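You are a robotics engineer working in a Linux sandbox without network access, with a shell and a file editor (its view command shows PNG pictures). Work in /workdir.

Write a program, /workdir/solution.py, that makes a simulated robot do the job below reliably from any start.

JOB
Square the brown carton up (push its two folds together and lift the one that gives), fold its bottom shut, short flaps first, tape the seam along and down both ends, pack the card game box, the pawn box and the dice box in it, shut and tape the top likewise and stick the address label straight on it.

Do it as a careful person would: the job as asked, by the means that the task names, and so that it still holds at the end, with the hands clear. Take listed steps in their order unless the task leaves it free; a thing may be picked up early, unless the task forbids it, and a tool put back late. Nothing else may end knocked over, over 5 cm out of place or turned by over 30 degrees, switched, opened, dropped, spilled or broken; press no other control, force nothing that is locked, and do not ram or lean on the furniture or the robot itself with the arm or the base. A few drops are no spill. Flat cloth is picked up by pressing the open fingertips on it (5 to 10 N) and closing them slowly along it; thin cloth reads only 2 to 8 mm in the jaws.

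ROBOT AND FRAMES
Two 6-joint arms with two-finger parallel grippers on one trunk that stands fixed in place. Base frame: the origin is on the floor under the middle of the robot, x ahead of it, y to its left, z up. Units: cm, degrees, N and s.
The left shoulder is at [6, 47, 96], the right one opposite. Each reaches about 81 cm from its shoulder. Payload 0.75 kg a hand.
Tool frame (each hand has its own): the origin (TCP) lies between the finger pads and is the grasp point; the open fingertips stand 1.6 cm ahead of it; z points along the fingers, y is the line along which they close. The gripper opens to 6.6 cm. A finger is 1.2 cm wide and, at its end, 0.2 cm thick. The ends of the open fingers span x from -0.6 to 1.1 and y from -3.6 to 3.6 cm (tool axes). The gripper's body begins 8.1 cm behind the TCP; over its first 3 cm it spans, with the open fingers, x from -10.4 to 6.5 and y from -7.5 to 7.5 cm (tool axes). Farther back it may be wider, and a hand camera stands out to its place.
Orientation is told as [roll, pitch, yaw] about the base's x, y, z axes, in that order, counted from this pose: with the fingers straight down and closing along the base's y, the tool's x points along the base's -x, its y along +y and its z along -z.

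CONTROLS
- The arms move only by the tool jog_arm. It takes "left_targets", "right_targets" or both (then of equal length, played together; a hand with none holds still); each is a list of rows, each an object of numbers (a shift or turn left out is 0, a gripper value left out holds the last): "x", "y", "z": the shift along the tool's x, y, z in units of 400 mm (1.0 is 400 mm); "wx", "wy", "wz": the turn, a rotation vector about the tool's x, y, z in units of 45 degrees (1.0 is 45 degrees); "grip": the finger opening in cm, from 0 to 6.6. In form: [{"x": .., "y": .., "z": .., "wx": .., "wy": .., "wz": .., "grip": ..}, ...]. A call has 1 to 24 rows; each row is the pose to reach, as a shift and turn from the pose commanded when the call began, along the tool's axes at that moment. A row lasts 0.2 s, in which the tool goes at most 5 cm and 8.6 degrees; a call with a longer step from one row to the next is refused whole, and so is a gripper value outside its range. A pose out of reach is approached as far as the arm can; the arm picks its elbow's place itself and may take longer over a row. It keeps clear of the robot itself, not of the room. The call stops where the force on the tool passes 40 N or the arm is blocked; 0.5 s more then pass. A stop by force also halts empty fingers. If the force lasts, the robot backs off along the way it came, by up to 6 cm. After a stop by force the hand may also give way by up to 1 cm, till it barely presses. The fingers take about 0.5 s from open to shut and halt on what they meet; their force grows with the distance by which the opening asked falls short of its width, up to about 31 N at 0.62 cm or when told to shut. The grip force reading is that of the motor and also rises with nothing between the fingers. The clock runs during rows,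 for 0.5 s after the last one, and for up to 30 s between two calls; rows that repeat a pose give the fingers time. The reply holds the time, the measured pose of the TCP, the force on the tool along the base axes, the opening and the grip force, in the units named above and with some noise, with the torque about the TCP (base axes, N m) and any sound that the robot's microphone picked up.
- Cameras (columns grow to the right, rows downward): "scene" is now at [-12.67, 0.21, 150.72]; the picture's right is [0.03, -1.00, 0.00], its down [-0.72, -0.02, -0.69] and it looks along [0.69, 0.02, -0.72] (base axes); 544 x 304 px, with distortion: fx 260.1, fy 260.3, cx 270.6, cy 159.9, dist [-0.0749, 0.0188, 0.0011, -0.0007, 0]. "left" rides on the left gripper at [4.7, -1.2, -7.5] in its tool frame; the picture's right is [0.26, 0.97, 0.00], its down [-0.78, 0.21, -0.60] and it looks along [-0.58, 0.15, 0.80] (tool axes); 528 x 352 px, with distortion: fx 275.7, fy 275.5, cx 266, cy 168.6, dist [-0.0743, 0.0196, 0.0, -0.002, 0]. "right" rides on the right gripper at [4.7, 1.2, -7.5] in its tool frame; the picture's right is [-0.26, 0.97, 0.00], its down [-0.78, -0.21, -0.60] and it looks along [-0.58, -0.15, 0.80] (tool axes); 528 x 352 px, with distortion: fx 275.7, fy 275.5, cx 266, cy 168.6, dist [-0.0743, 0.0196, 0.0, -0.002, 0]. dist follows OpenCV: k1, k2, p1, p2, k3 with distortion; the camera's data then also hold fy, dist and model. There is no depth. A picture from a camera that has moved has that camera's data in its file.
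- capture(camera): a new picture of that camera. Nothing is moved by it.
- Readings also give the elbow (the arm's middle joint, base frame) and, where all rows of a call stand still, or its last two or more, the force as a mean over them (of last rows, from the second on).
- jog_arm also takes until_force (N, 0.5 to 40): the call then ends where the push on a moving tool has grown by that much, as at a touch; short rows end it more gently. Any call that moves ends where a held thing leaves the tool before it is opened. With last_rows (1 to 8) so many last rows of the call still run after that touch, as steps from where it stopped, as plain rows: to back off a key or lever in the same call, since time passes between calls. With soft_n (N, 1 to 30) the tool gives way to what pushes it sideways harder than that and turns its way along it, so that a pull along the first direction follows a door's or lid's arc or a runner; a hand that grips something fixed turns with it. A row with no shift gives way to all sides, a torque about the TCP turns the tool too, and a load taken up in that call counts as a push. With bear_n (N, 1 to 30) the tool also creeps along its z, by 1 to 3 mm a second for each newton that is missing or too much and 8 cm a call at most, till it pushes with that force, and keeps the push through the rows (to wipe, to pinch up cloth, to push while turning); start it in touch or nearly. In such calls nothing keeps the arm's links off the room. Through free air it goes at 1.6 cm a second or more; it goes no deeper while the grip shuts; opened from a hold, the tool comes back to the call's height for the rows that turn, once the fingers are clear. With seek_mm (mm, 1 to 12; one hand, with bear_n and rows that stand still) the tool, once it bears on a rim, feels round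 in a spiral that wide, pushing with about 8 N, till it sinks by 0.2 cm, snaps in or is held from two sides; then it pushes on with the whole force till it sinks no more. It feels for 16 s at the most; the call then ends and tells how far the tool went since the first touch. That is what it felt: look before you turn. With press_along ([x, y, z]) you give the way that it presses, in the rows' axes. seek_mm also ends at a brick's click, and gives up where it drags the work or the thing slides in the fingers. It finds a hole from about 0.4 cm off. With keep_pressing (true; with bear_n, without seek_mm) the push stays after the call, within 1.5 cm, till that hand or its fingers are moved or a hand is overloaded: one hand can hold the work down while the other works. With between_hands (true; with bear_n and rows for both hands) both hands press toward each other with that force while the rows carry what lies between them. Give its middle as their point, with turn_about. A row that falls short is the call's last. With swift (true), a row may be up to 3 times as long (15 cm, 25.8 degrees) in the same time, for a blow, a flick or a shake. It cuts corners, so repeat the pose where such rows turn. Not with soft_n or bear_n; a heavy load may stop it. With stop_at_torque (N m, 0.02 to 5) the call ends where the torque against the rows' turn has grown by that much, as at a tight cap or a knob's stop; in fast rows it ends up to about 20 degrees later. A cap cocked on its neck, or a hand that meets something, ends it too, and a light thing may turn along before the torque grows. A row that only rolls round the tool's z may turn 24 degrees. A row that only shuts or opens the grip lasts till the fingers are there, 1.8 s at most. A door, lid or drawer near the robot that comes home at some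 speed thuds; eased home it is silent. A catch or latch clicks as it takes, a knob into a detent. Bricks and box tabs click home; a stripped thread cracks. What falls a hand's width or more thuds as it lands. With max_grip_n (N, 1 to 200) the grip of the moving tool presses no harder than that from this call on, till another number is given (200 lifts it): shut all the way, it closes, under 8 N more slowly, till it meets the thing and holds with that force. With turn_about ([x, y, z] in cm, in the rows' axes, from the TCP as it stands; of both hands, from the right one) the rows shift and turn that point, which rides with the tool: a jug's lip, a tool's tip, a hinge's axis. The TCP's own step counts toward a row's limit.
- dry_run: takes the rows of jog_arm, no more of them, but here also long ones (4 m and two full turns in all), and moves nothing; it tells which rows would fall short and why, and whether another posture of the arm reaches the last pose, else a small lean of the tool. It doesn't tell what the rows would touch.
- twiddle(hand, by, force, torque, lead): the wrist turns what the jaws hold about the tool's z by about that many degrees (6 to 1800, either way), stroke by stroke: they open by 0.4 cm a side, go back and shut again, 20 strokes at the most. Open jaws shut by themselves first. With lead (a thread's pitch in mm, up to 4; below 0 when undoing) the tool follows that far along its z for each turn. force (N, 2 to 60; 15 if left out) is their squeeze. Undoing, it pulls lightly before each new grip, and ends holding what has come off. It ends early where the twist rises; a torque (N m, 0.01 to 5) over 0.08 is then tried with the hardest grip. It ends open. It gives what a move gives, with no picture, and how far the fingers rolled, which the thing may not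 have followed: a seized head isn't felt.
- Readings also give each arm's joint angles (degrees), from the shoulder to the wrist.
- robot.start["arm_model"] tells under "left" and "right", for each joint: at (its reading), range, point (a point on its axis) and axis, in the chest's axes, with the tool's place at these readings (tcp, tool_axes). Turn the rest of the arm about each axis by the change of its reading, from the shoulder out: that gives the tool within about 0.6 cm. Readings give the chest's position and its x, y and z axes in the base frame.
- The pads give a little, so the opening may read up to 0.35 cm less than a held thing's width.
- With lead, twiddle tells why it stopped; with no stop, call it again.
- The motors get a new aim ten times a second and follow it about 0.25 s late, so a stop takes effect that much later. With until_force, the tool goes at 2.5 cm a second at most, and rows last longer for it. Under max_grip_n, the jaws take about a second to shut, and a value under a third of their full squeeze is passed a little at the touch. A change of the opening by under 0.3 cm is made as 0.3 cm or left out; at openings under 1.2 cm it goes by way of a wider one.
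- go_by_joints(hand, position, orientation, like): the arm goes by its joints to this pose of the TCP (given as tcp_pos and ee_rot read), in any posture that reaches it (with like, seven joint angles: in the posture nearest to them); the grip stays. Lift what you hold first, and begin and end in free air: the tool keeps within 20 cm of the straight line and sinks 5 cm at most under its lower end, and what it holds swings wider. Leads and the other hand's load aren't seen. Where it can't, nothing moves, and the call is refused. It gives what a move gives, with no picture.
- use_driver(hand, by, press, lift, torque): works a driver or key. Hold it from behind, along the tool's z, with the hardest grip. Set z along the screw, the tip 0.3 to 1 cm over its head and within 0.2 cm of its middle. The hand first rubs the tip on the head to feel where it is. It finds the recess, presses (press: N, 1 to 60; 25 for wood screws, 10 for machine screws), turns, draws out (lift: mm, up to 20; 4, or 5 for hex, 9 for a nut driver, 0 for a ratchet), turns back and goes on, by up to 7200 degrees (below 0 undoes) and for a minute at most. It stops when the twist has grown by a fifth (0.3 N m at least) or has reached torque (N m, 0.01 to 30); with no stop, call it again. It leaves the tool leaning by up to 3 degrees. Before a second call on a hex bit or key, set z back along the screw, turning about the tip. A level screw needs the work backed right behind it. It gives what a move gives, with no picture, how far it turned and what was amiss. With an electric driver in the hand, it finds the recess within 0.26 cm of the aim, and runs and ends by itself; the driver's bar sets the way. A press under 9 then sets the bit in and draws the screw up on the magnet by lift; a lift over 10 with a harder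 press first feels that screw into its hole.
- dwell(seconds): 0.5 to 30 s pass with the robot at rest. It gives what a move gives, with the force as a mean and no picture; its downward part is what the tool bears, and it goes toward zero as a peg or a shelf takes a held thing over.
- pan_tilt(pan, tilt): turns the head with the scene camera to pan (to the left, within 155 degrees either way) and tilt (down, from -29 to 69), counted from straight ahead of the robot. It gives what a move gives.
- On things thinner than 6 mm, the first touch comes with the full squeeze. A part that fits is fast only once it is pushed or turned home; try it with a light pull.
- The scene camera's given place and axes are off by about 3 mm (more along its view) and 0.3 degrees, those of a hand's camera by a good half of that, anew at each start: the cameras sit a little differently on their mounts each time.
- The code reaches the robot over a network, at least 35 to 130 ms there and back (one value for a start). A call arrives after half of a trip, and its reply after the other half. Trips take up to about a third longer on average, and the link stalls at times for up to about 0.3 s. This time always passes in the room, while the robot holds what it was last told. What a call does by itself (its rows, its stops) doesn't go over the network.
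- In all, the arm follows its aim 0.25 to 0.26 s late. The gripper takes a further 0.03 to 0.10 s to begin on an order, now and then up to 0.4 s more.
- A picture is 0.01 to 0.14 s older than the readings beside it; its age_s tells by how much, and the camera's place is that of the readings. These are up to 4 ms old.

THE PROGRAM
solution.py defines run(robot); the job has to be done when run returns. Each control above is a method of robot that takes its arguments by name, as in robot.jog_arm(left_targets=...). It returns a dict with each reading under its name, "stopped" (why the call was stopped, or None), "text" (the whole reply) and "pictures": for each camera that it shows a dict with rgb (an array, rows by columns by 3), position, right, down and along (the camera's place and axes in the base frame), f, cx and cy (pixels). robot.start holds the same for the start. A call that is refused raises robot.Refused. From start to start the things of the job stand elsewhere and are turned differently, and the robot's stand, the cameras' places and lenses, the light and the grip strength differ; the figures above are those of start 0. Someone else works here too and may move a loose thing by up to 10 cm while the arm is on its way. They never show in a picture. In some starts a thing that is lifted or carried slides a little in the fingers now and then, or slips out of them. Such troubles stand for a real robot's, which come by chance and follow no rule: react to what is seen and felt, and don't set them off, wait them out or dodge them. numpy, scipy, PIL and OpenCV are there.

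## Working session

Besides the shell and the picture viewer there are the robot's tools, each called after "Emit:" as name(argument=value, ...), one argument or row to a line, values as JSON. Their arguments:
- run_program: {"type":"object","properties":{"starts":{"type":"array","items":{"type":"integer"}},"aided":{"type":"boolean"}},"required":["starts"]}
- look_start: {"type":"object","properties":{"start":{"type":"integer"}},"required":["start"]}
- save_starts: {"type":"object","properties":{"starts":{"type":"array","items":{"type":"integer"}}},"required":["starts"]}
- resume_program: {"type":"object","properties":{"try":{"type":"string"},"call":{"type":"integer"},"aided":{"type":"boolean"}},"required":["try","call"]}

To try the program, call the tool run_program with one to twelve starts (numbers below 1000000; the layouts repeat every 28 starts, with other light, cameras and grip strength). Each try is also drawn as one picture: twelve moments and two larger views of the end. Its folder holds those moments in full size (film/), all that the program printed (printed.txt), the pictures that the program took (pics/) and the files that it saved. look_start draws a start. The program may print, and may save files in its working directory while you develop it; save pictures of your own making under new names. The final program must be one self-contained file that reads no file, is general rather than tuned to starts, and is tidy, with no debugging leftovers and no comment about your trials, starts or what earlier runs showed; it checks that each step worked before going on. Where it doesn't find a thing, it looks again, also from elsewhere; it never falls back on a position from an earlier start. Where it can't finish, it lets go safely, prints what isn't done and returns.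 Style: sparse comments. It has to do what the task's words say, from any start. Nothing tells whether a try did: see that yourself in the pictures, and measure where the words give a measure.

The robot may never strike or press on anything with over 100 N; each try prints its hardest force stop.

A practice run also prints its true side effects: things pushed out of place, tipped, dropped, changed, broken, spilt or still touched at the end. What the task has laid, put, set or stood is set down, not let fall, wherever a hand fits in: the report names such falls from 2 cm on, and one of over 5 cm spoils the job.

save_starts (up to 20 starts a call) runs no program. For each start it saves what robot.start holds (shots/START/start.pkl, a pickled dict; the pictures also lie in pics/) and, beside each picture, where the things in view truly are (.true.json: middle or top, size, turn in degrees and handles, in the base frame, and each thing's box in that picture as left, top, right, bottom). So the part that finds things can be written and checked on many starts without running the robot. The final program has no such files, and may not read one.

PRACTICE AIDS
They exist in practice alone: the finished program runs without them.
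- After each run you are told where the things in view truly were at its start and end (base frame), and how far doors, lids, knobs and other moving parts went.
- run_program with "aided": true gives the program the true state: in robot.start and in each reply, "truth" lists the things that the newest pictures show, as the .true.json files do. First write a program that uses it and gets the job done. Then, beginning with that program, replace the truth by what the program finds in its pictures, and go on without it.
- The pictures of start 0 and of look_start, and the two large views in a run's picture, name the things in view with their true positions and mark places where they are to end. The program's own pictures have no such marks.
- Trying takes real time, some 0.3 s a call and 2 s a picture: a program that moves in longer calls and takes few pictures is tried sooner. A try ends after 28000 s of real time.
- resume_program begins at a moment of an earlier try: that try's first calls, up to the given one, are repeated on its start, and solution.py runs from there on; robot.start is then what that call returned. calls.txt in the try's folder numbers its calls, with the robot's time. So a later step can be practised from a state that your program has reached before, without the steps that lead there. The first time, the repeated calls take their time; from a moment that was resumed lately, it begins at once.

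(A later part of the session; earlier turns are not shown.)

```bash
cd /workdir && cat src/60_steps.py | sed -n 1,360p
```

```text
# For each box: how high over the board it is let go in the carton, and how far the hand is rolled there.
STOWAGE = {'card game box': (1.3, 9), 'pawn box': (1.3, -9), 'dice box': (4.2, -9)}
LABEL_PLACE = Pose((0, 4.0, CARD / 2))
# The angles through which a short flap is folded, each with the push that it takes inward and downward.
SHORT_FOLD = np.array([(8, 1.5, 0), (20, 3, 0.5), (35, 4, 2), (50, 3.5, 3), (70, 2, 4), (90, 0, 5), (118, -1, 5)])


def lever(angle):
    """How far from its hinge a flap at this angle is pushed."""
    return np.interp(angle, (45, 90), (6.0, 5.2))


def pinch(x, z):
    """The hand that holds the label's free end, in the frame of the label as it lies flat."""
    return tip((x, 0, z), aim(heading(0, 25), -Z))


PEEL = [pinch(-4.4, 1.1), pinch(-4.2, 2), pinch(-3.4, 4.2), pinch(-2.2, 6.6), pinch(-2.2, 12)]
OVER_LABEL = [tip((x, 0, z), pointing(0, 90)) for x, z in ((3.5, 6), (5, 0), (-5, 0))]


class Job(Station):
    def insist(self, step, sides=(), tries=4):
        """Does a step; where it fails, clears the hands, looks anew and does it again."""
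        for attempt in range(tries):
            try:
                if attempt:
                    self.let_go()
                    self.maybe += tuple(self.carton.variants(sides))
                    self.see_carton(sides)
                return step()
            except (Failed, self.robot.Refused) as trouble:
                if attempt == tries - 1:
                    raise
                print(f'{trouble}; trying again')
                TROUBLE(self) #dev

    def closed_in(self, way):
        """How much nearer to each other the hands have come than they were sent, along this way from left to right."""
        return sum(arm.side * (arm.pose.p - arm.goal.p) @ way for arm in self.arms)

    def square_up(self, forces):
        """Pushes the folds together, lifts the right one and bends it on past square, against the spring-back."""
        left, right = self.arms
        start, first, force = self.carton.base, self.carton.angle if self.carton.angle > 7 else 2, next(forces)
        across = start.R @ Y
        shift = min(max(start.p[1] + 17, 6), (self.board.inv() @ start.p)[1] + 9)

        def base(angle):
            return start.shifted(-across * np.interp(angle, (45, 60, 75, 88), (0, min(shift, 7), min(shift, 12), shift)))

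        def stop(angle, lean, off=0.0, up=0.0):
            tilt = np.interp(angle, (15, 45, 60, 75, 88), (22, 28, 35, 40, 44))
            axes = turn(Z * lean[0]) @ turn(-Y * lean[1]) @ aim(heading(-90, 90 - tilt), X)
            touch = vec(-2.5, LONG / 2 + 0.3 + off, 1.1 * sind(tilt) + angle / 90 + up)
            return base(angle) @ tip(touch, axes, (-0.55, 0, 1.6))

        def lift(angle, off=0.0, up=0.0):
            tilt = np.interp(angle, (30, 70, 100, 150), (3.5, 10, 10, 4))
            touch = vec(-2.5, 6.5 - LONG / 2 - WIDE * cosd(angle) - off, 2 * CARD + WIDE * sind(angle) + up)
            return base(angle) @ tip(touch, from_rpy((tilt, 0, 0)), (0, 3.3, 1.6))

        def press(angle, squeeze, up=0.0):
            self.drive({left: [stop(min(angle, 88), lean)], right: [lift(angle, up=up)]}, speed=2 + angle / 20,
                       push={left: -squeeze * across - 3.5 * Z * (angle < 20), right: squeeze * across})
            if angle in (8, 15): S(left, right); TC(self) #dev
            if self.closed_in(-across) > 2.2:
                raise Failed('the fold slipped off the fingers')

        def stops(lean):
            return [stop(0, lean, -3, 6), stop(0, lean, 1.6, 1), *(stop(angle, lean) for angle in (0, 45, 60, 75, 88)),
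                    stop(88, lean, 4, 1), stop(88, lean, 5, 7)]

        lean = min(itertools.product((0, 15, 30), range(0, 31, 5)),
                   key=lambda lean: sum(lean) / 4 + self.effort(left, stops(lean), 'carton', *BOXES))
        P('shift', shift, 'lean', lean) #dev
        self.reach(right, lift(first, 1, 7), [lift(angle) for angle in (first, 45, 90, 135)], grip=6.6)
        self.reach(left, stop(0, lean, -3, 6), stops(lean), grip=0)
        self.watch_carton()
        self.drive({left: [stop(0, lean, -3, 1.1), stop(0, lean, 1.6, 1.1), stop(0, lean, 1.2, 0.3)],
                    right: [lift(first, 1, 3), lift(first, 1, 1), lift(first, 0.8, -0.15)]}, speed=5)
        self.move(left, stop(0, lean, 0.9), speed=2, push={left: -3.5 * Z})
        press(first, force, up=-0.15)
        for angle, squeeze in ((8, force), (15, force), (30, 9), (45, 7), (60, 5), (75, 4), (88, 4)):
            if angle > first:
                press(angle, squeeze)
        self.expect(Carton.lying(base(88), 100))
        self.drive({left: [stop(88, lean, 4, 1)], right: [lift(100, up=0.4)]}, speed=5, push={right: 2 * across - 8 * Z})
        self.move(left, stop(88, lean, 5, 7))
        self.park(left)
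        self.move(right, *(lift(angle, up=0.6) for angle in (110, 120, 128, 136)), speed=6,
                  push={right: 1.5 * across - 6 * Z})
        self.take(self.robot.dwell(seconds=8))
        self.move(right, *(lift(angle, up=0.6) for angle in (120, 105, 95)), speed=8)
        self.move(right, *(lift(angle, up=0.8) for angle in (85, 75)), lift(70, 1, 5), speed=3)
        self.expect(Carton.lying(base(88), 80))
        if self.see_carton().angle < 66:
            raise Failed('the carton has sprung back')

    def stand_up(self, spot):
        """Stands the lying tube on its far end, by the upper long flap of the near one."""
        if self.carton.upright:
            return
        arm, was = self.right, self.carton.other_end()
        goal = Carton.standing(*spot.p[:2], spot.yaw, was.angle)
        hinge, along, normal = was.flap(RIGHT_SIDE, 0)

        def carried(part, up, nearer):
            tilt = min(90, 126 * part)
            x, y, _ = was.pose.p + (goal.pose.p - was.pose.p) * min(1, 2 * part) - X * nearer * sind(180 * part)
            axes = turn(Z * (spot.yaw - was.pose.yaw) * part) @ was.pose.R @ turn(X * tilt)
            return Pose((x, y, TABLE + (HIGH / 2 + FLAP) * sind(tilt) + (WIDE / 2 + CARD) * cosd(tilt) + up), axes)

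        def way(slant, nearer):
            grip = tip(hinge + along * 5.5 + X * sind(slant), aim(X * sind(slant) - along * cosd(slant), -normal))
            stages = (0, 2.5), *((k / 7, 6) for k in range(1, 7)), (1, 2), (1, 0)
            return [*(was.pose @ grip.shifted(along * back) for back in (7, 0)),
                    *(carried(part, up, nearer) @ grip for part, up in stages)]

        poses = arm.easiest(way(slant, nearer) for slant in (10, 20, 0) for nearer in (0, 4, 8))
        self.reach(arm, poses[0], poses[1:], grip=4)
        self.watch_carton()
        self.move(arm, poses[1], speed=6)
        self.seize(arm, 'carton', 0.1, 0.7)
        self.expect(goal, self.carton)
        arm.load = (0.08, 10 * Z)
        self.move(arm, *poses[2:-1], speed=8)
        arm.load = (0.0, np.zeros(3))
        self.move(arm, poses[-1], speed=3)
        self.release(arm, 4)
        self.move(arm, poses[-1].shifted(5 * Z), speed=8)
        if not self.see_carton().upright:
            raise Failed('the carton has not stayed up')

    def swivel(self, spot, slack=1):
        """Brings the standing carton to the spot and turns it, by a long flap that doesn't lean away from the arm."""
        arm = self.right

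        def hand(pose, back=0.0, up=0.0):
            side = RIGHT_SIDE if was.flaps[RIGHT_SIDE] < 20 else LEFT_SIDE
            hinge, along, _ = was.flap(side, min(was.flaps[side], 46))
            return pose @ tip(vec(0, *hinge[1:]) + along * (5.5 + back) + up * Z, aim(-along, Y))

        for _ in range(4):
            was = self.carton
            goal = Carton.standing(*spot.p[:2], spot.yaw, was.angle, was.flaps, was.sealed)
            miss = goal.pose.minus(was.pose)
            if abs(miss[2]) < 5 * slack and np.linalg.norm(miss[3:]) < 1 + slack:
                return
            way = [hand(was.pose.toward(goal.pose, t), up=1.5) for t in np.linspace(0, 1, 7)]
            way = arm.either_way([hand(was.pose, 5), hand(was.pose), *way, hand(goal.pose), hand(goal.pose, 5)])
            opening = 4 if min(was.flaps[2:]) < 35 else 3
            self.reach(arm, way[0], way[1:], grip=opening)
            self.watch_carton()
            self.move(arm, way[1], speed=8)
            self.seize(arm, 'carton', 0.1, 0.7)
            self.expect(goal, *([was] if abs(miss[2]) > 45 else []))
            self.move(arm, *way[2:-2], speed=8)
            self.move(arm, way[-2], speed=3)
            self.release(arm, opening)
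            self.move(arm, way[-1], speed=8)
            self.see_carton()
        raise Failed('the carton could not be turned')

    def fold_short_flaps(self):
        """Both at once and with the pads' edges, a little toward the sharp corners, which also squares the tube."""
        self.swivel(self.spot(-60))
        carton, opening, sides = self.carton, 3.6, {self.right: FAR_END, self.left: NEAR_END}
        rest = carton.flaps[:2].copy()

        def hand(arm, angle, off=0.0, up=0.0):
            squared = Carton(Pose(), np.interp(angle, (0, 30), (carton.angle, 90)))
            (hinge, along, normal), (_, _, slant, outward) = squared.flap(sides[arm], angle), squared.wall(sides[arm])
            dip = np.interp(angle, (0, 20, 35, 50, 70, 90, 130), (55, 70, 73, 67, 57, 55, 63))
            dip = min(dip, 65) if arm is self.left else dip
            touch = hinge + along * lever(angle) + normal * (CARD / 2 + off) + up * Z
            touch += slant * arm.side * np.clip(0.075 * (90 - carton.angle), -1.3, 1.3)
            return carton.pose @ tip(touch, aim(-outward * cosd(dip) - Z * sind(dip), Z), (0, -opening / 2, 1.6))

        def push(arm, angle):
            inward, down = (np.interp(angle, SHORT_FOLD[:, 0], SHORT_FOLD[:, k]) for k in (1, 2))
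            return carton.pose.R @ vec(arm.side * inward, 0, -down)

        for arm, side in sides.items():
            way = [hand(arm, angle) for angle in np.maximum(SHORT_FOLD[:, 0], rest[side])]
            self.reach(arm, hand(arm, rest[side], 3, 3), way, grip=opening)
        self.watch_carton()
        self.drive({arm: [hand(arm, rest[side], 1)] for arm, side in sides.items()}, speed=8)
        for angle in SHORT_FOLD[:, 0]:
            # A flap that is folded already is pressed down first, or the other would push the carton away.
            angles = np.maximum(angle, np.where(rest > 35, 80, rest))
            self.drive({arm: [hand(arm, angles[side])] for arm, side in sides.items()}, speed=4, firm=True,
                       push={arm: push(arm, angles[side]) for arm, side in sides.items()})
            if angle in (50,): TC(self) #dev
            if angle == 35:
                self.carton = Carton(carton.pose, 90, (*angles, *carton.flaps[2:]), carton.sealed)
                if abs(self.watch_carton(slack=3).angle - 90) > 25:
                    raise Failed('the carton is giving way sideways')
        self.drive({arm: [hand(arm, 90), hand(arm, 70), hand(arm, 70, 3, 3)] for arm in sides}, speed=6)
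        self.carton.flaps[:2] = 60
        if min(self.see_carton(ENDS).flaps[:2]) < 35:
            raise Failed('a short flap is still up')

    def crease(self, side):
        """Squeezes a short flap against its wall until it stays below the rim."""
        self.swivel(self.spot(-60), 2.2)
        arm, carton = self.right, self.carton
        middle, _, slant, normal = carton.wall(side)

        def hand(up):
            return carton.rim @ tip(middle - 1.7 * normal + 2 * slant + up * Z, pointing(180 - carton.angle, 76))

        self.reach(arm, hand(9.5), [hand(-4.1)], grip=6.6)
        self.watch_carton()
        self.move(arm, hand(-4.1), speed=7)
        self.grip(arm, 2.0)
        self.take(self.robot.dwell(seconds=10))
        P('crease', arm.opening, arm.squeeze) #dev
        if arm.squeeze < 0.8:
            raise Failed('the fingers missed a short flap')
        self.grip(arm, 6.6)
        self.move(arm, hand(9.5), speed=10)
        carton.flaps[side] = 94
        self.see_carton()

    def fold_long_flaps(self):
        """Folds both at once with the shut fingers; the left hand then holds them down."""
        self.swivel(self.spot(-32), 1 if max(self.carton.flaps[2:]) < 20 else 3.5)
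        sides, rest = dict(zip(self.arms, LONG_SIDES)), dict(zip(self.arms, self.carton.flaps[2:]))

        def hand(arm, angle, off=0.0, up=0.0):
            hinge, along, normal = self.carton.flap(sides[arm], max(angle, rest[arm] - 15))
            hinge[0] = -1.5 - arm.side * np.interp(angle, (50, 90), (0, 2))
            touch = hinge + along * lever(angle) + normal * (CARD + off) + up * Z
            return self.carton.pose @ tip(touch, aim(heading(-50, 45) if arm is self.left else heading(90, 48), Y))

        def push(arm, angle):
            force = np.interp(angle - rest[arm], (0, 8, 20, 35, 90), (0, 2.2, 4.5, 5.6, 6.5))
            return -force * self.carton.pose.R @ self.carton.flap(sides[arm], angle)[2]

        for arm in (self.right, self.left):
            self.reach(arm, hand(arm, 0, 3, 4), [hand(arm, angle) for angle in (0, 35, 70, 90)], grip=0)
        self.watch_carton()
        self.drive({arm: [hand(arm, 0, 2.5, 1), hand(arm, 0, 1)] for arm in self.arms}, speed=8)
        for angle in (8, 20, 35, 50, 70, 90):
            self.drive({arm: [hand(arm, angle)] for arm in self.arms}, speed=4, firm=True,
                       push={arm: push(arm, angle) for arm in self.arms})
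            self.carton.flaps[2:] = np.maximum(self.carton.flaps[2:], angle)
            if angle == 35 and max(rest.values()) < 35:
                self.carton = self.watch_carton(LONG_SIDES, slack=4)
                if min(self.carton.flaps[2:]) < 15:
                    raise Jammed('a long flap is stuck against a short one')
        self.carton = self.watch_carton(slack=3)
        # One finger stays on the left flap while the other comes down on the right one.
        for axes, force in ((aim(heading(-50, 45), Y), 6.5), (pointing(-45, 45), 12)):
            self.hold(self.carton.rim @ tip((-3, 2.6, 0.2), axes, (0.55, 3.3, 1.6)), force, grip=6.6)
        self.move(self.right, self.right.goal.shifted(self.carton.pose.R @ vec(0, -4, 5)), speed=8)
        S(self.left) #dev
        if (self.see_carton(LONG_SIDES, [self.right]).flaps[2:] < (40, 64)).any():
            raise Failed('a long flap has sprung up')
        self.carton.flaps[2:] = 90

    def hold(self, pose, force=12, **options):
        self.move(self.left, pose, speed=5, push={self.left: -force * Z}, **options)

    def tidy_gun(self):
        """Where the gun has got out of its place, draws it back there with its nose trailing."""
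        arm = self.right

        def way():
            gun = self.things['tape gun'].pose
            grips = [gun_grip(0) @ Pose(R=turn(Z * roll)) for roll in (0, 180)]
            grips = [grip.turned(Y * lean, grip @ (1.6 * Z)) for grip in grips for lean in (0, -25, 25)]
            guns = [gun.shifted(8 * Z), gun, *(gun.toward(self.gun_home, t).shifted(Z) for t in np.linspace(0, 1, 5)),
                    self.gun_home, self.gun_home.shifted(8 * Z)]
            return min(([pose @ grip for pose in guns] for grip in grips),
                       key=lambda poses: self.effort(arm, poses, 'tape gun') + 60 * poses[0].R[2, 2])

        self.find('tape gun', [arm])
        away = self.gun_home.inv() @ self.things['tape gun'].pose
        if abs(away.yaw) < 14 and np.linalg.norm(away @ GUN_PIVOT - GUN_PIVOT) < 3.5:
            return
        poses = way()
        self.lookout(arm, poses[1].p, poses)
        self.confirm(arm, 'tape gun')
        poses = way()
        self.reach(arm, poses[0], poses[1:], grip=5.5)
        self.lower(arm, 'tape gun', poses[1])
        self.seize(arm, 'tape gun', 1.7, 3.2, 12)
        self.move(arm, *poses[2:-1], speed=6)
        self.release(arm, 5.5)
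        self.note('tape gun', self.gun_home)
        self.move(arm, poses[-1], speed=8)
        self.find('tape gun', [arm])

    def take_gun(self):
        """Grips the handle lightly, lets the gun swing down in the fingers and then holds it fast."""
        arm = self.right

        def way(twist, nearer):
            gun = self.things['tape gun'].pose
            askew, eased = gun.turned(Z * twist, gun @ GUN_PIVOT), gun.turned(Z * twist) @ Pose(-nearer * X)
            poses = [tipped(askew, 0), tipped(askew, 3)] + [tipped(eased, angle) for angle in np.linspace(5, GUN_TILT, 6)]
            return [poses[0].shifted(8 * Z), *poses, poses[-1].shifted(6 * Z - 2 * X)]

        def easiest():
            """At the end of the wrist's roll or of the arm's reach, the gun is first turned or drawn nearer a little."""
            best = min(itertools.product(range(-12, 13, 4), range(0, 10, 3)),
                       key=lambda easing: arm.best_track(way(*easing))[1] + 2 * abs(easing[0]) + easing[1])
            P('gun', best) #dev
            return way(*best)

        self.tidy_gun()
        poses = easiest()
        self.reach(arm, poses[0], poses[1:], grip=6.6)
        self.gun_taken = self.confirm(arm, 'tape gun')
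        self.gun_way = easiest()
        self.reach(arm, self.gun_way[0], self.gun_way[1:])
        self.move(arm, self.gun_way[1].shifted(4.5 * Z), speed=8, grip=5.5)
        self.settle(arm)
        self.confirm(arm, 'tape gun', close=True)
        self.lower(arm, 'tape gun', self.gun_way[1])
        self.seize(arm, 'tape gun', 1.7, 3.2, 12)
        del self.things['tape gun']
        arm.load = (0.2, GUN_GRIP.inv() @ vec(-15, 4.5, 0))
        self.move(arm, *self.gun_way[2:-1], speed=6)
        self.grip(arm, 0)
        arm.load, arm.cargo = (0.35, GUN_GRIP.inv() @ vec(-12, 4.5, 0)), GUN_GRIP.inv() @ GUN_OUTLINE
        self.move(arm, self.gun_way[-1], speed=8)
        aside = np.r_[-14, arm.goal_joints[1:]]
        self.way_back = [np.r_[aside[:5], -65], aside, arm.goal_joints]
        self.glide(arm, aside, self.way_back[0])

    def return_gun(self):
        arm = self.right
        self.glide(arm, *self.way_back)
        self.move(arm, self.gun_way[-2].shifted(0.2 * Z), speed=6)
        arm.load, arm.cargo = (0.2, GUN_GRIP.inv() @ vec(-15, 4.5, 0)), np.zeros((0, 3))
        self.grip(arm, 0, 12)
        self.move(arm, *self.gun_way[-3:0:-1], speed=6)
        self.release(arm, 5.5)
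        self.note('tape gun', self.gun_taken)
        self.move(arm, arm.goal.shifted(9 * Z), speed=8)

    def lay_tape(self, strip):
        def make_way():
            beside = strip.top @ tip((0, 6.4, 0.2), pointing(-60, 38), (0.55, 0, 1.6))
            self.move(self.left, self.left.goal.shifted(2 * Z), beside.shifted(2 * Z), grip=4, speed=10)
            self.hold(beside)

        self.move(self.right, strip.top @ gun_at(16, -3, 90, -14) @ GUN_GRIP, speed=12)
        strip.aside -= 0.3
        strip.hover('far', -4.1, 2.4, speed=10)
        strip.run('far', (-4.1, -1.2))
        strip.aside += 0.3
        strip.go(13.8, 2.8, 88)
        strip.hover('top', 8.8, 1.3)
        strip.run('top', (8.8, 6.0, 3.2, 0.6, -2.0, -4.5, -7.0, -9.6), make_way)
```

```bash
cd /workdir && cat src/60_steps.py | sed -n 360,710p
```

```text
        strip.run('top', (8.8, 6.0, 3.2, 0.6, -2.0, -4.5, -7.0, -9.6), make_way)
        strip.go(-13.8, 3.2, 26, speed=8)
        strip.aside += 0.4
        strip.hover('near', -0.9, 1.0)
        strip.run('near', (-0.9, -3.3))
        self.heard('snap')
        strip.go(-16.5, -2, 26, speed=8)
        for z in (4, 8, 12):
            strip.go(-18, z, 45, speed=8)
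            if self.heard('snap'):
                break

    def tape(self):
        strip, trail = Strip(self, self.carton.rim), self.right.trail.copy()
        try:
            self.lay_tape(strip)
        finally:
            strip.leave()
            self.right.trail = trail
            self.move(self.left, self.left.goal.shifted(4 * Z), speed=8)
            GT(self) #dev
            try:
                if self.right.held:
                    self.return_gun()
            except Failed as trouble:
                print(trouble)
                self.let_go()

    def seal(self):
        try:
            self.fold_long_flaps()
        except Jammed:
            self.let_go()
            if max(self.see_carton(LONG_SIDES).flaps[2:]) < 20:
                for side in ENDS:
                    self.crease(side)
            self.fold_long_flaps()
        try:
            self.take_gun()
        except Failed:
            self.move(self.left, self.left.goal.shifted(5 * Z), speed=8)
            raise
        GT(self) #dev
        self.tape()
        if self.see_carton([list(LONG_SIDES)]).flaps[RIGHT_SIDE] < 67:
            raise Failed('the tape does not hold the flaps')
        self.carton.flaps[2:] = 90

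    def flip(self):
        """Turns the carton over between both hands, whose open fingers straddle two opposite edges."""
        was, depth = self.carton, 2.3
        if was.sealed:
            return
        corner = was.wall(NEAR_END)[0] + was.wall(LEFT_SIDE)[0] + heading(-45) * (3.3 - CARD * 2 ** 0.5)
        axis, (x, y), low = unit(-corner), self.spot(30, -16).p[:2], TABLE + HIGH / 2 + CARD + depth
        start = was.pose.shifted(-depth * Z)
        stages = [(0, start), (0, start.shifted(3 * Z))]
        stages += [(t, flat_pose(x, y, -40 - 8 * t, TABLE + 21 - 3 * t)) for t in np.linspace(0, 1, 13)]
        stages += [(1, flat_pose(x, y, -48, low + up)) for up in (2, 0)]

        def hand(arm, stage, off=0.0, up=0.0):
            t, frame = stage
            dip = 20 * cosd(180 * t) - 17 if arm is self.left else 33 * cosd(180 * t) + 3
            inward = heading(-45) * arm.side
            touch = arm.side * corner - inward * (off + 0.55 * abs(sind(dip)))
            frame = frame.turned(frame.R @ axis * 180 * t).shifted(up * Z)
            return frame @ tip(touch, aim(inward * cosd(dip) - Z * sind(dip), heading(45)))

        def carry(stages, force=7.0, off=0.0, up=0.0, speed=8):
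            self.drive({arm: [hand(arm, stage, off, up) for stage in stages] for arm in self.arms}, speed, spin=25,
                       push={arm: stages[-1][1].R @ axis * force * arm.side for arm in self.arms})

        for arm in (self.right, self.left):
            self.reach(arm, hand(arm, stages[0], 5, 5), [hand(arm, stage) for stage in stages], grip=6.6)
        self.watch_carton()
        carry(stages[:1], 0, off=3.5)
        carry(stages[:1], 0, off=0.5, speed=5)
        carry(stages[:1], speed=3)
        yaw = -48 + 2 * np.degrees(np.arctan2(axis[1], axis[0]))
        self.expect(Carton.standing(x, y, yaw, 180 - was.angle, sealed=True), was)
        for part in (stages[1:2], stages[2:6], stages[6:11], stages[11:-1]):
            carry(part)
            TC(self); P('closed in', self.closed_in(part[-1][1].R @ axis)) #dev
            if self.closed_in(part[-1][1].R @ axis) > 2.5:
                raise Failed('the carton slipped from between the hands')
        carry(stages[-1:], speed=4)
        carry(stages[-1:], 0)
        carry(stages[-1:], 0, off=4, speed=6)
        carry(stages[-1:], 0, off=6, up=5)
        if not self.see_carton().sealed:
            raise Failed('the carton has not been turned over')

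    def box_grips(self, arm, name, pose, tilts=(15,), rolls=(0,), offsets=(0,)):
        """The ways, in the box's frame, in which this hand can take it there, with their cost; the best first."""
        width, height = BOXES[name][1:]
        grips, opening = [], arm.opening
        arm.opening = min(width + 1.8, 6.6)
        for way, tilt, roll, offset in itertools.product((0, 180), tilts, rolls, offsets):
            low = max(0.3 + 0.55 * sind(tilt) + arm.opening / 2 * abs(sind(roll)), height - 2.1)
            grip = tip((offset + (height / 2 - low) * sind(tilt), 0, low), turn(X * roll) @ pointing(0, 90 - tilt))
            grip = grip.turned(Z * way, np.zeros(3))
            track, cost = arm.best_track([(pose @ grip).shifted(8 * Z), pose @ grip])
            room = -1 if track is None else self.room(arm, track, ('table', name)).min()
            if room > 0.1 and arm.stretch(pose @ grip) < MOST_STRETCH - 0.3:
                grips.append((cost / 10 + tilt / 20 + abs(roll) / 4 + abs(offset) + 3 / min(room, 3), arm, grip))
        arm.opening = opening
        return sorted(grips, key=lambda choice: choice[0])

    def pick(self, arm, name, grip):
        width, pose = BOXES[name][1], self.things[name].pose
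        self.lookout(arm, pose.p + 2 * Z, [(pose @ grip).shifted(8 * Z), pose @ grip])
        pose = self.confirm(arm, name)
        self.reach(arm, (pose @ grip).shifted(8 * Z), [pose @ grip], speed=12)
        self.move(arm, (pose @ grip).shifted(3.5 * Z), speed=10, grip=min(width + 1.8, 6.6))
        self.settle(arm, within=0.12)
        self.confirm(arm, name, close=True)
        self.lower(arm, name, pose @ grip)
        self.seize(arm, name, width - 0.6, width + 0.6, 10)
        arm.cargo, arm.load = Block(grip.inv(), *BOUNDS[name][1:]).points(), (0.08, np.zeros(3))
        out = self.out_from_under_label(self.things.pop(name))
        self.move(arm, *(arm.goal.shifted(shift) for shift in (3.4 * Z, 3.4 * Z + out, 8 * Z + out)), speed=10)

    def out_from_under_label(self, box):
        """The shift after which this box can be lifted past the label's free end."""
        label = self.things['label'].pose
        x, y, _ = (label.inv() @ box.points(4)).T
        return -label.R @ X * np.clip(x[np.abs(y) < 5.3] + 7.5, 0, 5).max(initial=0)

    def put(self, arm, name, pose):
        self.move(arm, pose.shifted(1.5 * Z), speed=7)
        self.move(arm, pose, speed=3)
        S(arm) #dev
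        self.release(arm, min(BOXES[name][1] + 1.4, 6.6))

    def relay_place(self, name, arm, grip):
        """A free place on the board where this hand can put the box for the right one to take."""
        kept, places = self.things.pop(name), []
        for x, y, yaw in itertools.product(range(28, 50, 3), range(-9, 13, 3), (25, 55, 85, -95, -125, -155)):
            pose = flat_pose(x, y, yaw)
            outline = Block(pose, *BOUNDS[name][1:]).points(3)
            room = min(block.distance(outline).min() for key, block in self.things.items() if key != 'table')
            if room > 2 and (np.abs(self.board.inv() @ outline)[:, :2] < MAT).all() and np.hypot(x - 6, y + 47) < 65:
                places.append((np.hypot(x - 35, y - 2) - 2 * min(room, 5), pose))
        self.things[name], best = kept, (np.inf, None)
        for _, pose in sorted(places, key=lambda place: place[0]):
            cost = self.effort(arm, [(pose @ grip).shifted(8 * Z), pose @ grip], name)
            grips = self.box_grips(self.right, name, pose) if cost < 40 else []
            if grips and cost / 10 + grips[0][0] < best[0]:
                best = (cost / 10 + grips[0][0], pose)
            if best[0] < 5:
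                break
        return best[1]

    def draw_nearer(self, name):
        """Drags a box that no hand can grip toward the robot, with the fingertips pressed on its top."""
        pull = 5 * unit(vec(35, 8, TABLE) - self.things[name].pose.p)
        top = self.things[name].pose.p + Z * BOXES[name][2] - unit(pull) * 0.35 * BOXES[name][1]
        ways = [(arm, [tip(top + shift, pointing(-arm.side * azimuth, dip)) for shift in (6 * Z, 0, pull, pull + 6 * Z)])
                for arm in self.arms for azimuth in (10, 40, 70) for dip in (45, 60, 75)]
        arm, poses = min(ways, key=lambda way: self.effort(*way, name))
        P('draw', arm.name, to_rpy(poses[0].R)) #dev
        self.reach(arm, poses[0], poses[1:], grip=0)
        self.move(arm, poses[1], speed=5)
        self.move(arm, *poses[1:3], speed=4, push={arm: -4 * Z})
        self.move(arm, poses[3], speed=8)

    def relay(self, name):
        """Brings the box to where the right hand, which alone reaches into the carton, can take it well."""
        grips = [choice for arm in self.arms for choice in self.box_grips(
            arm, name, self.things[name].pose, (0, 15, 30, 42), (0, -9, 9, -17, 17), (0, -1.8, 1.8))]
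        for _, arm, grip in sorted(grips, key=lambda choice: choice[0])[:6]:
            place = self.relay_place(name, arm, grip)
            if place:
                break
        else:
            self.draw_nearer(name)
            raise Failed(f'the {name} was out of reach')
        P(name, 'relay', arm.name, place.p, place.yaw, to_rpy(grip.R), grip.p) #dev
        self.park(*(other for other in self.arms if other is not arm))
        self.pick(arm, name, grip)
        self.reach(arm, (place @ grip).shifted(8 * Z), [place @ grip])
        self.put(arm, name, place @ grip)
        self.move(arm, arm.goal.shifted(8 * Z), speed=8)
        self.note(name, place)
        self.park(self.left)

    def way_in(self, seated, roll):
        """Poses down to a rolled one in the carton. The gripper's rail barely fits, so one end goes in after the other."""
        floor, side = flat_pose(*self.carton.pose.p[:2], self.carton.pose.yaw), np.sign(roll)
        stops = [(z, 12 * side, aside * side) for z, aside in ((23, 0), (15.5, 0.7), (12.3, 0.7), (11, -0.6), (9, -0.6))]
        return [floor @ seated.turned(X * roll, seated @ (-9 * Z)).shifted(vec(0, aside, z - seated.p[2]))
                for z, roll, aside in (*stops, (seated.p[2], roll, 0))]

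    def put_in(self, name):
        arm, (level, roll) = self.right, STOWAGE[name]
        self.swivel(self.spot(-90, -26))
        camera = next(self.views(self.arms))
        for other in BOXES:
            if other in self.things:
                self.find(other, camera=camera)
        grips = self.box_grips(arm, name, self.things[name].pose)
        if not grips or grips[0][0] > 6:
            self.relay(name)
            grips = self.box_grips(arm, name, self.things[name].pose)
        if not grips:
            raise Failed(f'the right hand cannot take the {name}')
        self.pick(arm, name, grips[0][2])
        poses = arm.easiest(self.way_in(Pose(level * Z, turn(Z * yaw)) @ grips[0][2], roll) for yaw in (0, 180))
        self.enter(poses)
        DROP(self, name) #dev
        self.put(arm, name, poses[-1])
        self.move(arm, poses[-2], poses[0], speed=8)
        inside = self.shows_inside(name)
        self.see_carton()
        if not inside and self.locate(self.picture('scene'), name):
            raise Failed(f'the {name} is not in the carton')

    def enter(self, poses, **options):
        arm = self.right
        self.reach(arm, poses[0], poses[1:], **options)
        self.watch_carton(slack=0.9)
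        self.move(arm, poses[1], speed=8)
        self.settle(arm, within=0.12)
        self.move(arm, *poses[2:5], speed=4)
        S(arm) #dev

    def push_aside(self):
        """Pushes the first box against a long wall with the shut fingers."""
        def sweep(yaw):
            def down(z, roll):
                return self.way_in(tip((0, 0, z), pointing(yaw, 75)), roll)
            return [*down(3.5, -20), down(0.8, -20)[-1], down(1.4, 1)[-1], down(1.25, 10)[-1], down(3.5, -3)[-1]]

        poses = self.right.easiest(map(sweep, (0, 180)))
        self.enter(poses, grip=0)
        self.move(self.right, *poses[5:], speed=3.5)
        S(self.right) #dev
        self.move(self.right, poses[4], poses[0], speed=8)
        self.grip(self.right, 6.6)
        self.see_carton()

    def pack(self, name):
        """The boxes go side by side and the dice on the pawns, low enough for the short flaps to swing past them."""
        if name in self.things or not self.fallen_in(name):
            self.put_in(name)
        if name == 'card game box':
            self.push_aside()

    def peel_label(self):
        arm = self.left
        self.find('label')
        label = self.things['label'].pose
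        self.reach(arm, label @ pinch(-13, 8) @ Pose(5 * X), [label @ pinch(-4.4, 0)], grip=6.6)
        label = self.confirm(arm, 'label')
        self.move(arm, label @ pinch(-7.5, 0.2), speed=6, grip=3)
        self.settle(arm, within=0.12)
        self.move(arm, label @ pinch(-4.4, 0.2), speed=4)
        self.seize(arm, 'label', -1, 0.6)
        self.move(arm, *(label @ pose for pose in PEEL), speed=3)
        LT(self) #dev
        if self.locate(self.picture('scene'), 'label', label):
            raise Failed('the label is still on its feeder')
        P('feeder', self.seen[0]) #dev
        del self.things['label']
        arm.cargo = np.array([(x, 2.5, 11.5) for x in (-3.8, 3.8)])

    def dab(self, x, opening):
        """Presses on the label with both fingertips; wiping would drag the carton along."""
        arm, touch = self.right, self.carton.rim @ LABEL_PLACE @ tip((x, 0, 0), pointing(0, 90))
        self.move(arm, arm.goal.shifted(0.8 * Z), touch.shifted(0.8 * Z), speed=6, grip=opening)
        self.move(arm, touch, speed=3, push={arm: -6 * Z})

    def lay_label(self):
        """Lays the label on a flap from its far end on; the right hand holds it there while the left lets go."""
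        left, right = self.arms
        place = self.see_carton(arms=[right]).rim @ LABEL_PLACE
        self.reach(left, place @ PEEL[-1], [place @ PEEL[0]])
        self.move(left, place @ pinch(-2.2, 8.5), speed=6)
        self.settle(left, within=0.12)
        self.watch_carton(slack=1.6)
        LT(self) #dev
        self.move(left, *(place @ pose for pose in PEEL[-2::-1]), speed=4)
        left.empty()
        above, *ends = (place @ pose for pose in OVER_LABEL)
        self.reach(right, above, ends, grip=4)
        self.dab(3.5, 4)
        self.grip(left, 1.5)
        self.move(left, place @ pinch(-8, 1.5), speed=3)
        self.move(left, place @ pinch(-15, 6), speed=8)
        self.park(left)
        self.move(right, above, speed=8)

    def label_on_carton(self):
        """The label's pose on the carton's top, if it is there."""
        rim = self.see_carton().rim
        label = self.locate(self.picture('scene'), 'label', rim @ LABEL_PLACE)
        TP(self, 'label', label) #dev
        return label and rim.inv() @ label

    def stick_label(self):
        if 'label' in self.things or not self.label_on_carton():
            self.peel_label()
            self.lay_label()
        above, *ends = (self.carton.rim @ LABEL_PLACE @ pose for pose in OVER_LABEL)
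        self.reach(self.right, above, ends)
        for way, opening in ((-1, 2.0), (1, 5.6)):
            for x in np.linspace(-4.8, 4.8, 7):
                self.dab(way * x, opening)
        self.move(self.right, self.right.goal.shifted(6 * Z), speed=8)
        label = self.label_on_carton()
        TC(self, False); T('address') #dev
        if not label:
            raise Failed('the label is not on the carton')
        if abs(label.yaw) > 8:
            print(f'The label sits {abs(label.yaw):.0f} degrees askew.')

    def close_end(self):
        self.insist(self.fold_short_flaps, ENDS)
        for side in ENDS:
            self.insist(partial(self.crease, side))
        self.insist(self.seal, LONG_SIDES)
        self.insist(self.tidy_gun)

    def set_up(self):
        self.insist(partial(self.square_up, iter((12, 14, 16, 16))))
        self.insist(partial(self.stand_up, self.spot(-60)))

    def stages(self):
        return {'finding the things': self.survey,
                'squaring the carton up': self.set_up,
                'shutting and taping its bottom': self.close_end,
                'turning it over': partial(self.insist, self.flip),
                **{f'packing the {name}': partial(self.insist, partial(self.pack, name), tries=7) for name in BOXES},
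                'shutting and taping its top': self.close_end,
                'sticking the label on': partial(self.insist, self.stick_label)}


def run(robot):
    job = Job(robot)
    stages = job.stages()
    for name in list(stages):
        try:
            stages[name]()
        except Exception as trouble:
            print(f'Stopped: {trouble}. Not done: {", ".join(stages)}.')
            with contextlib.suppress(Failed, robot.Refused):
                job.let_go()
                job.park(*job.arms)
            return
        del stages[name]
    print('The carton is packed, taped and labelled.')
```

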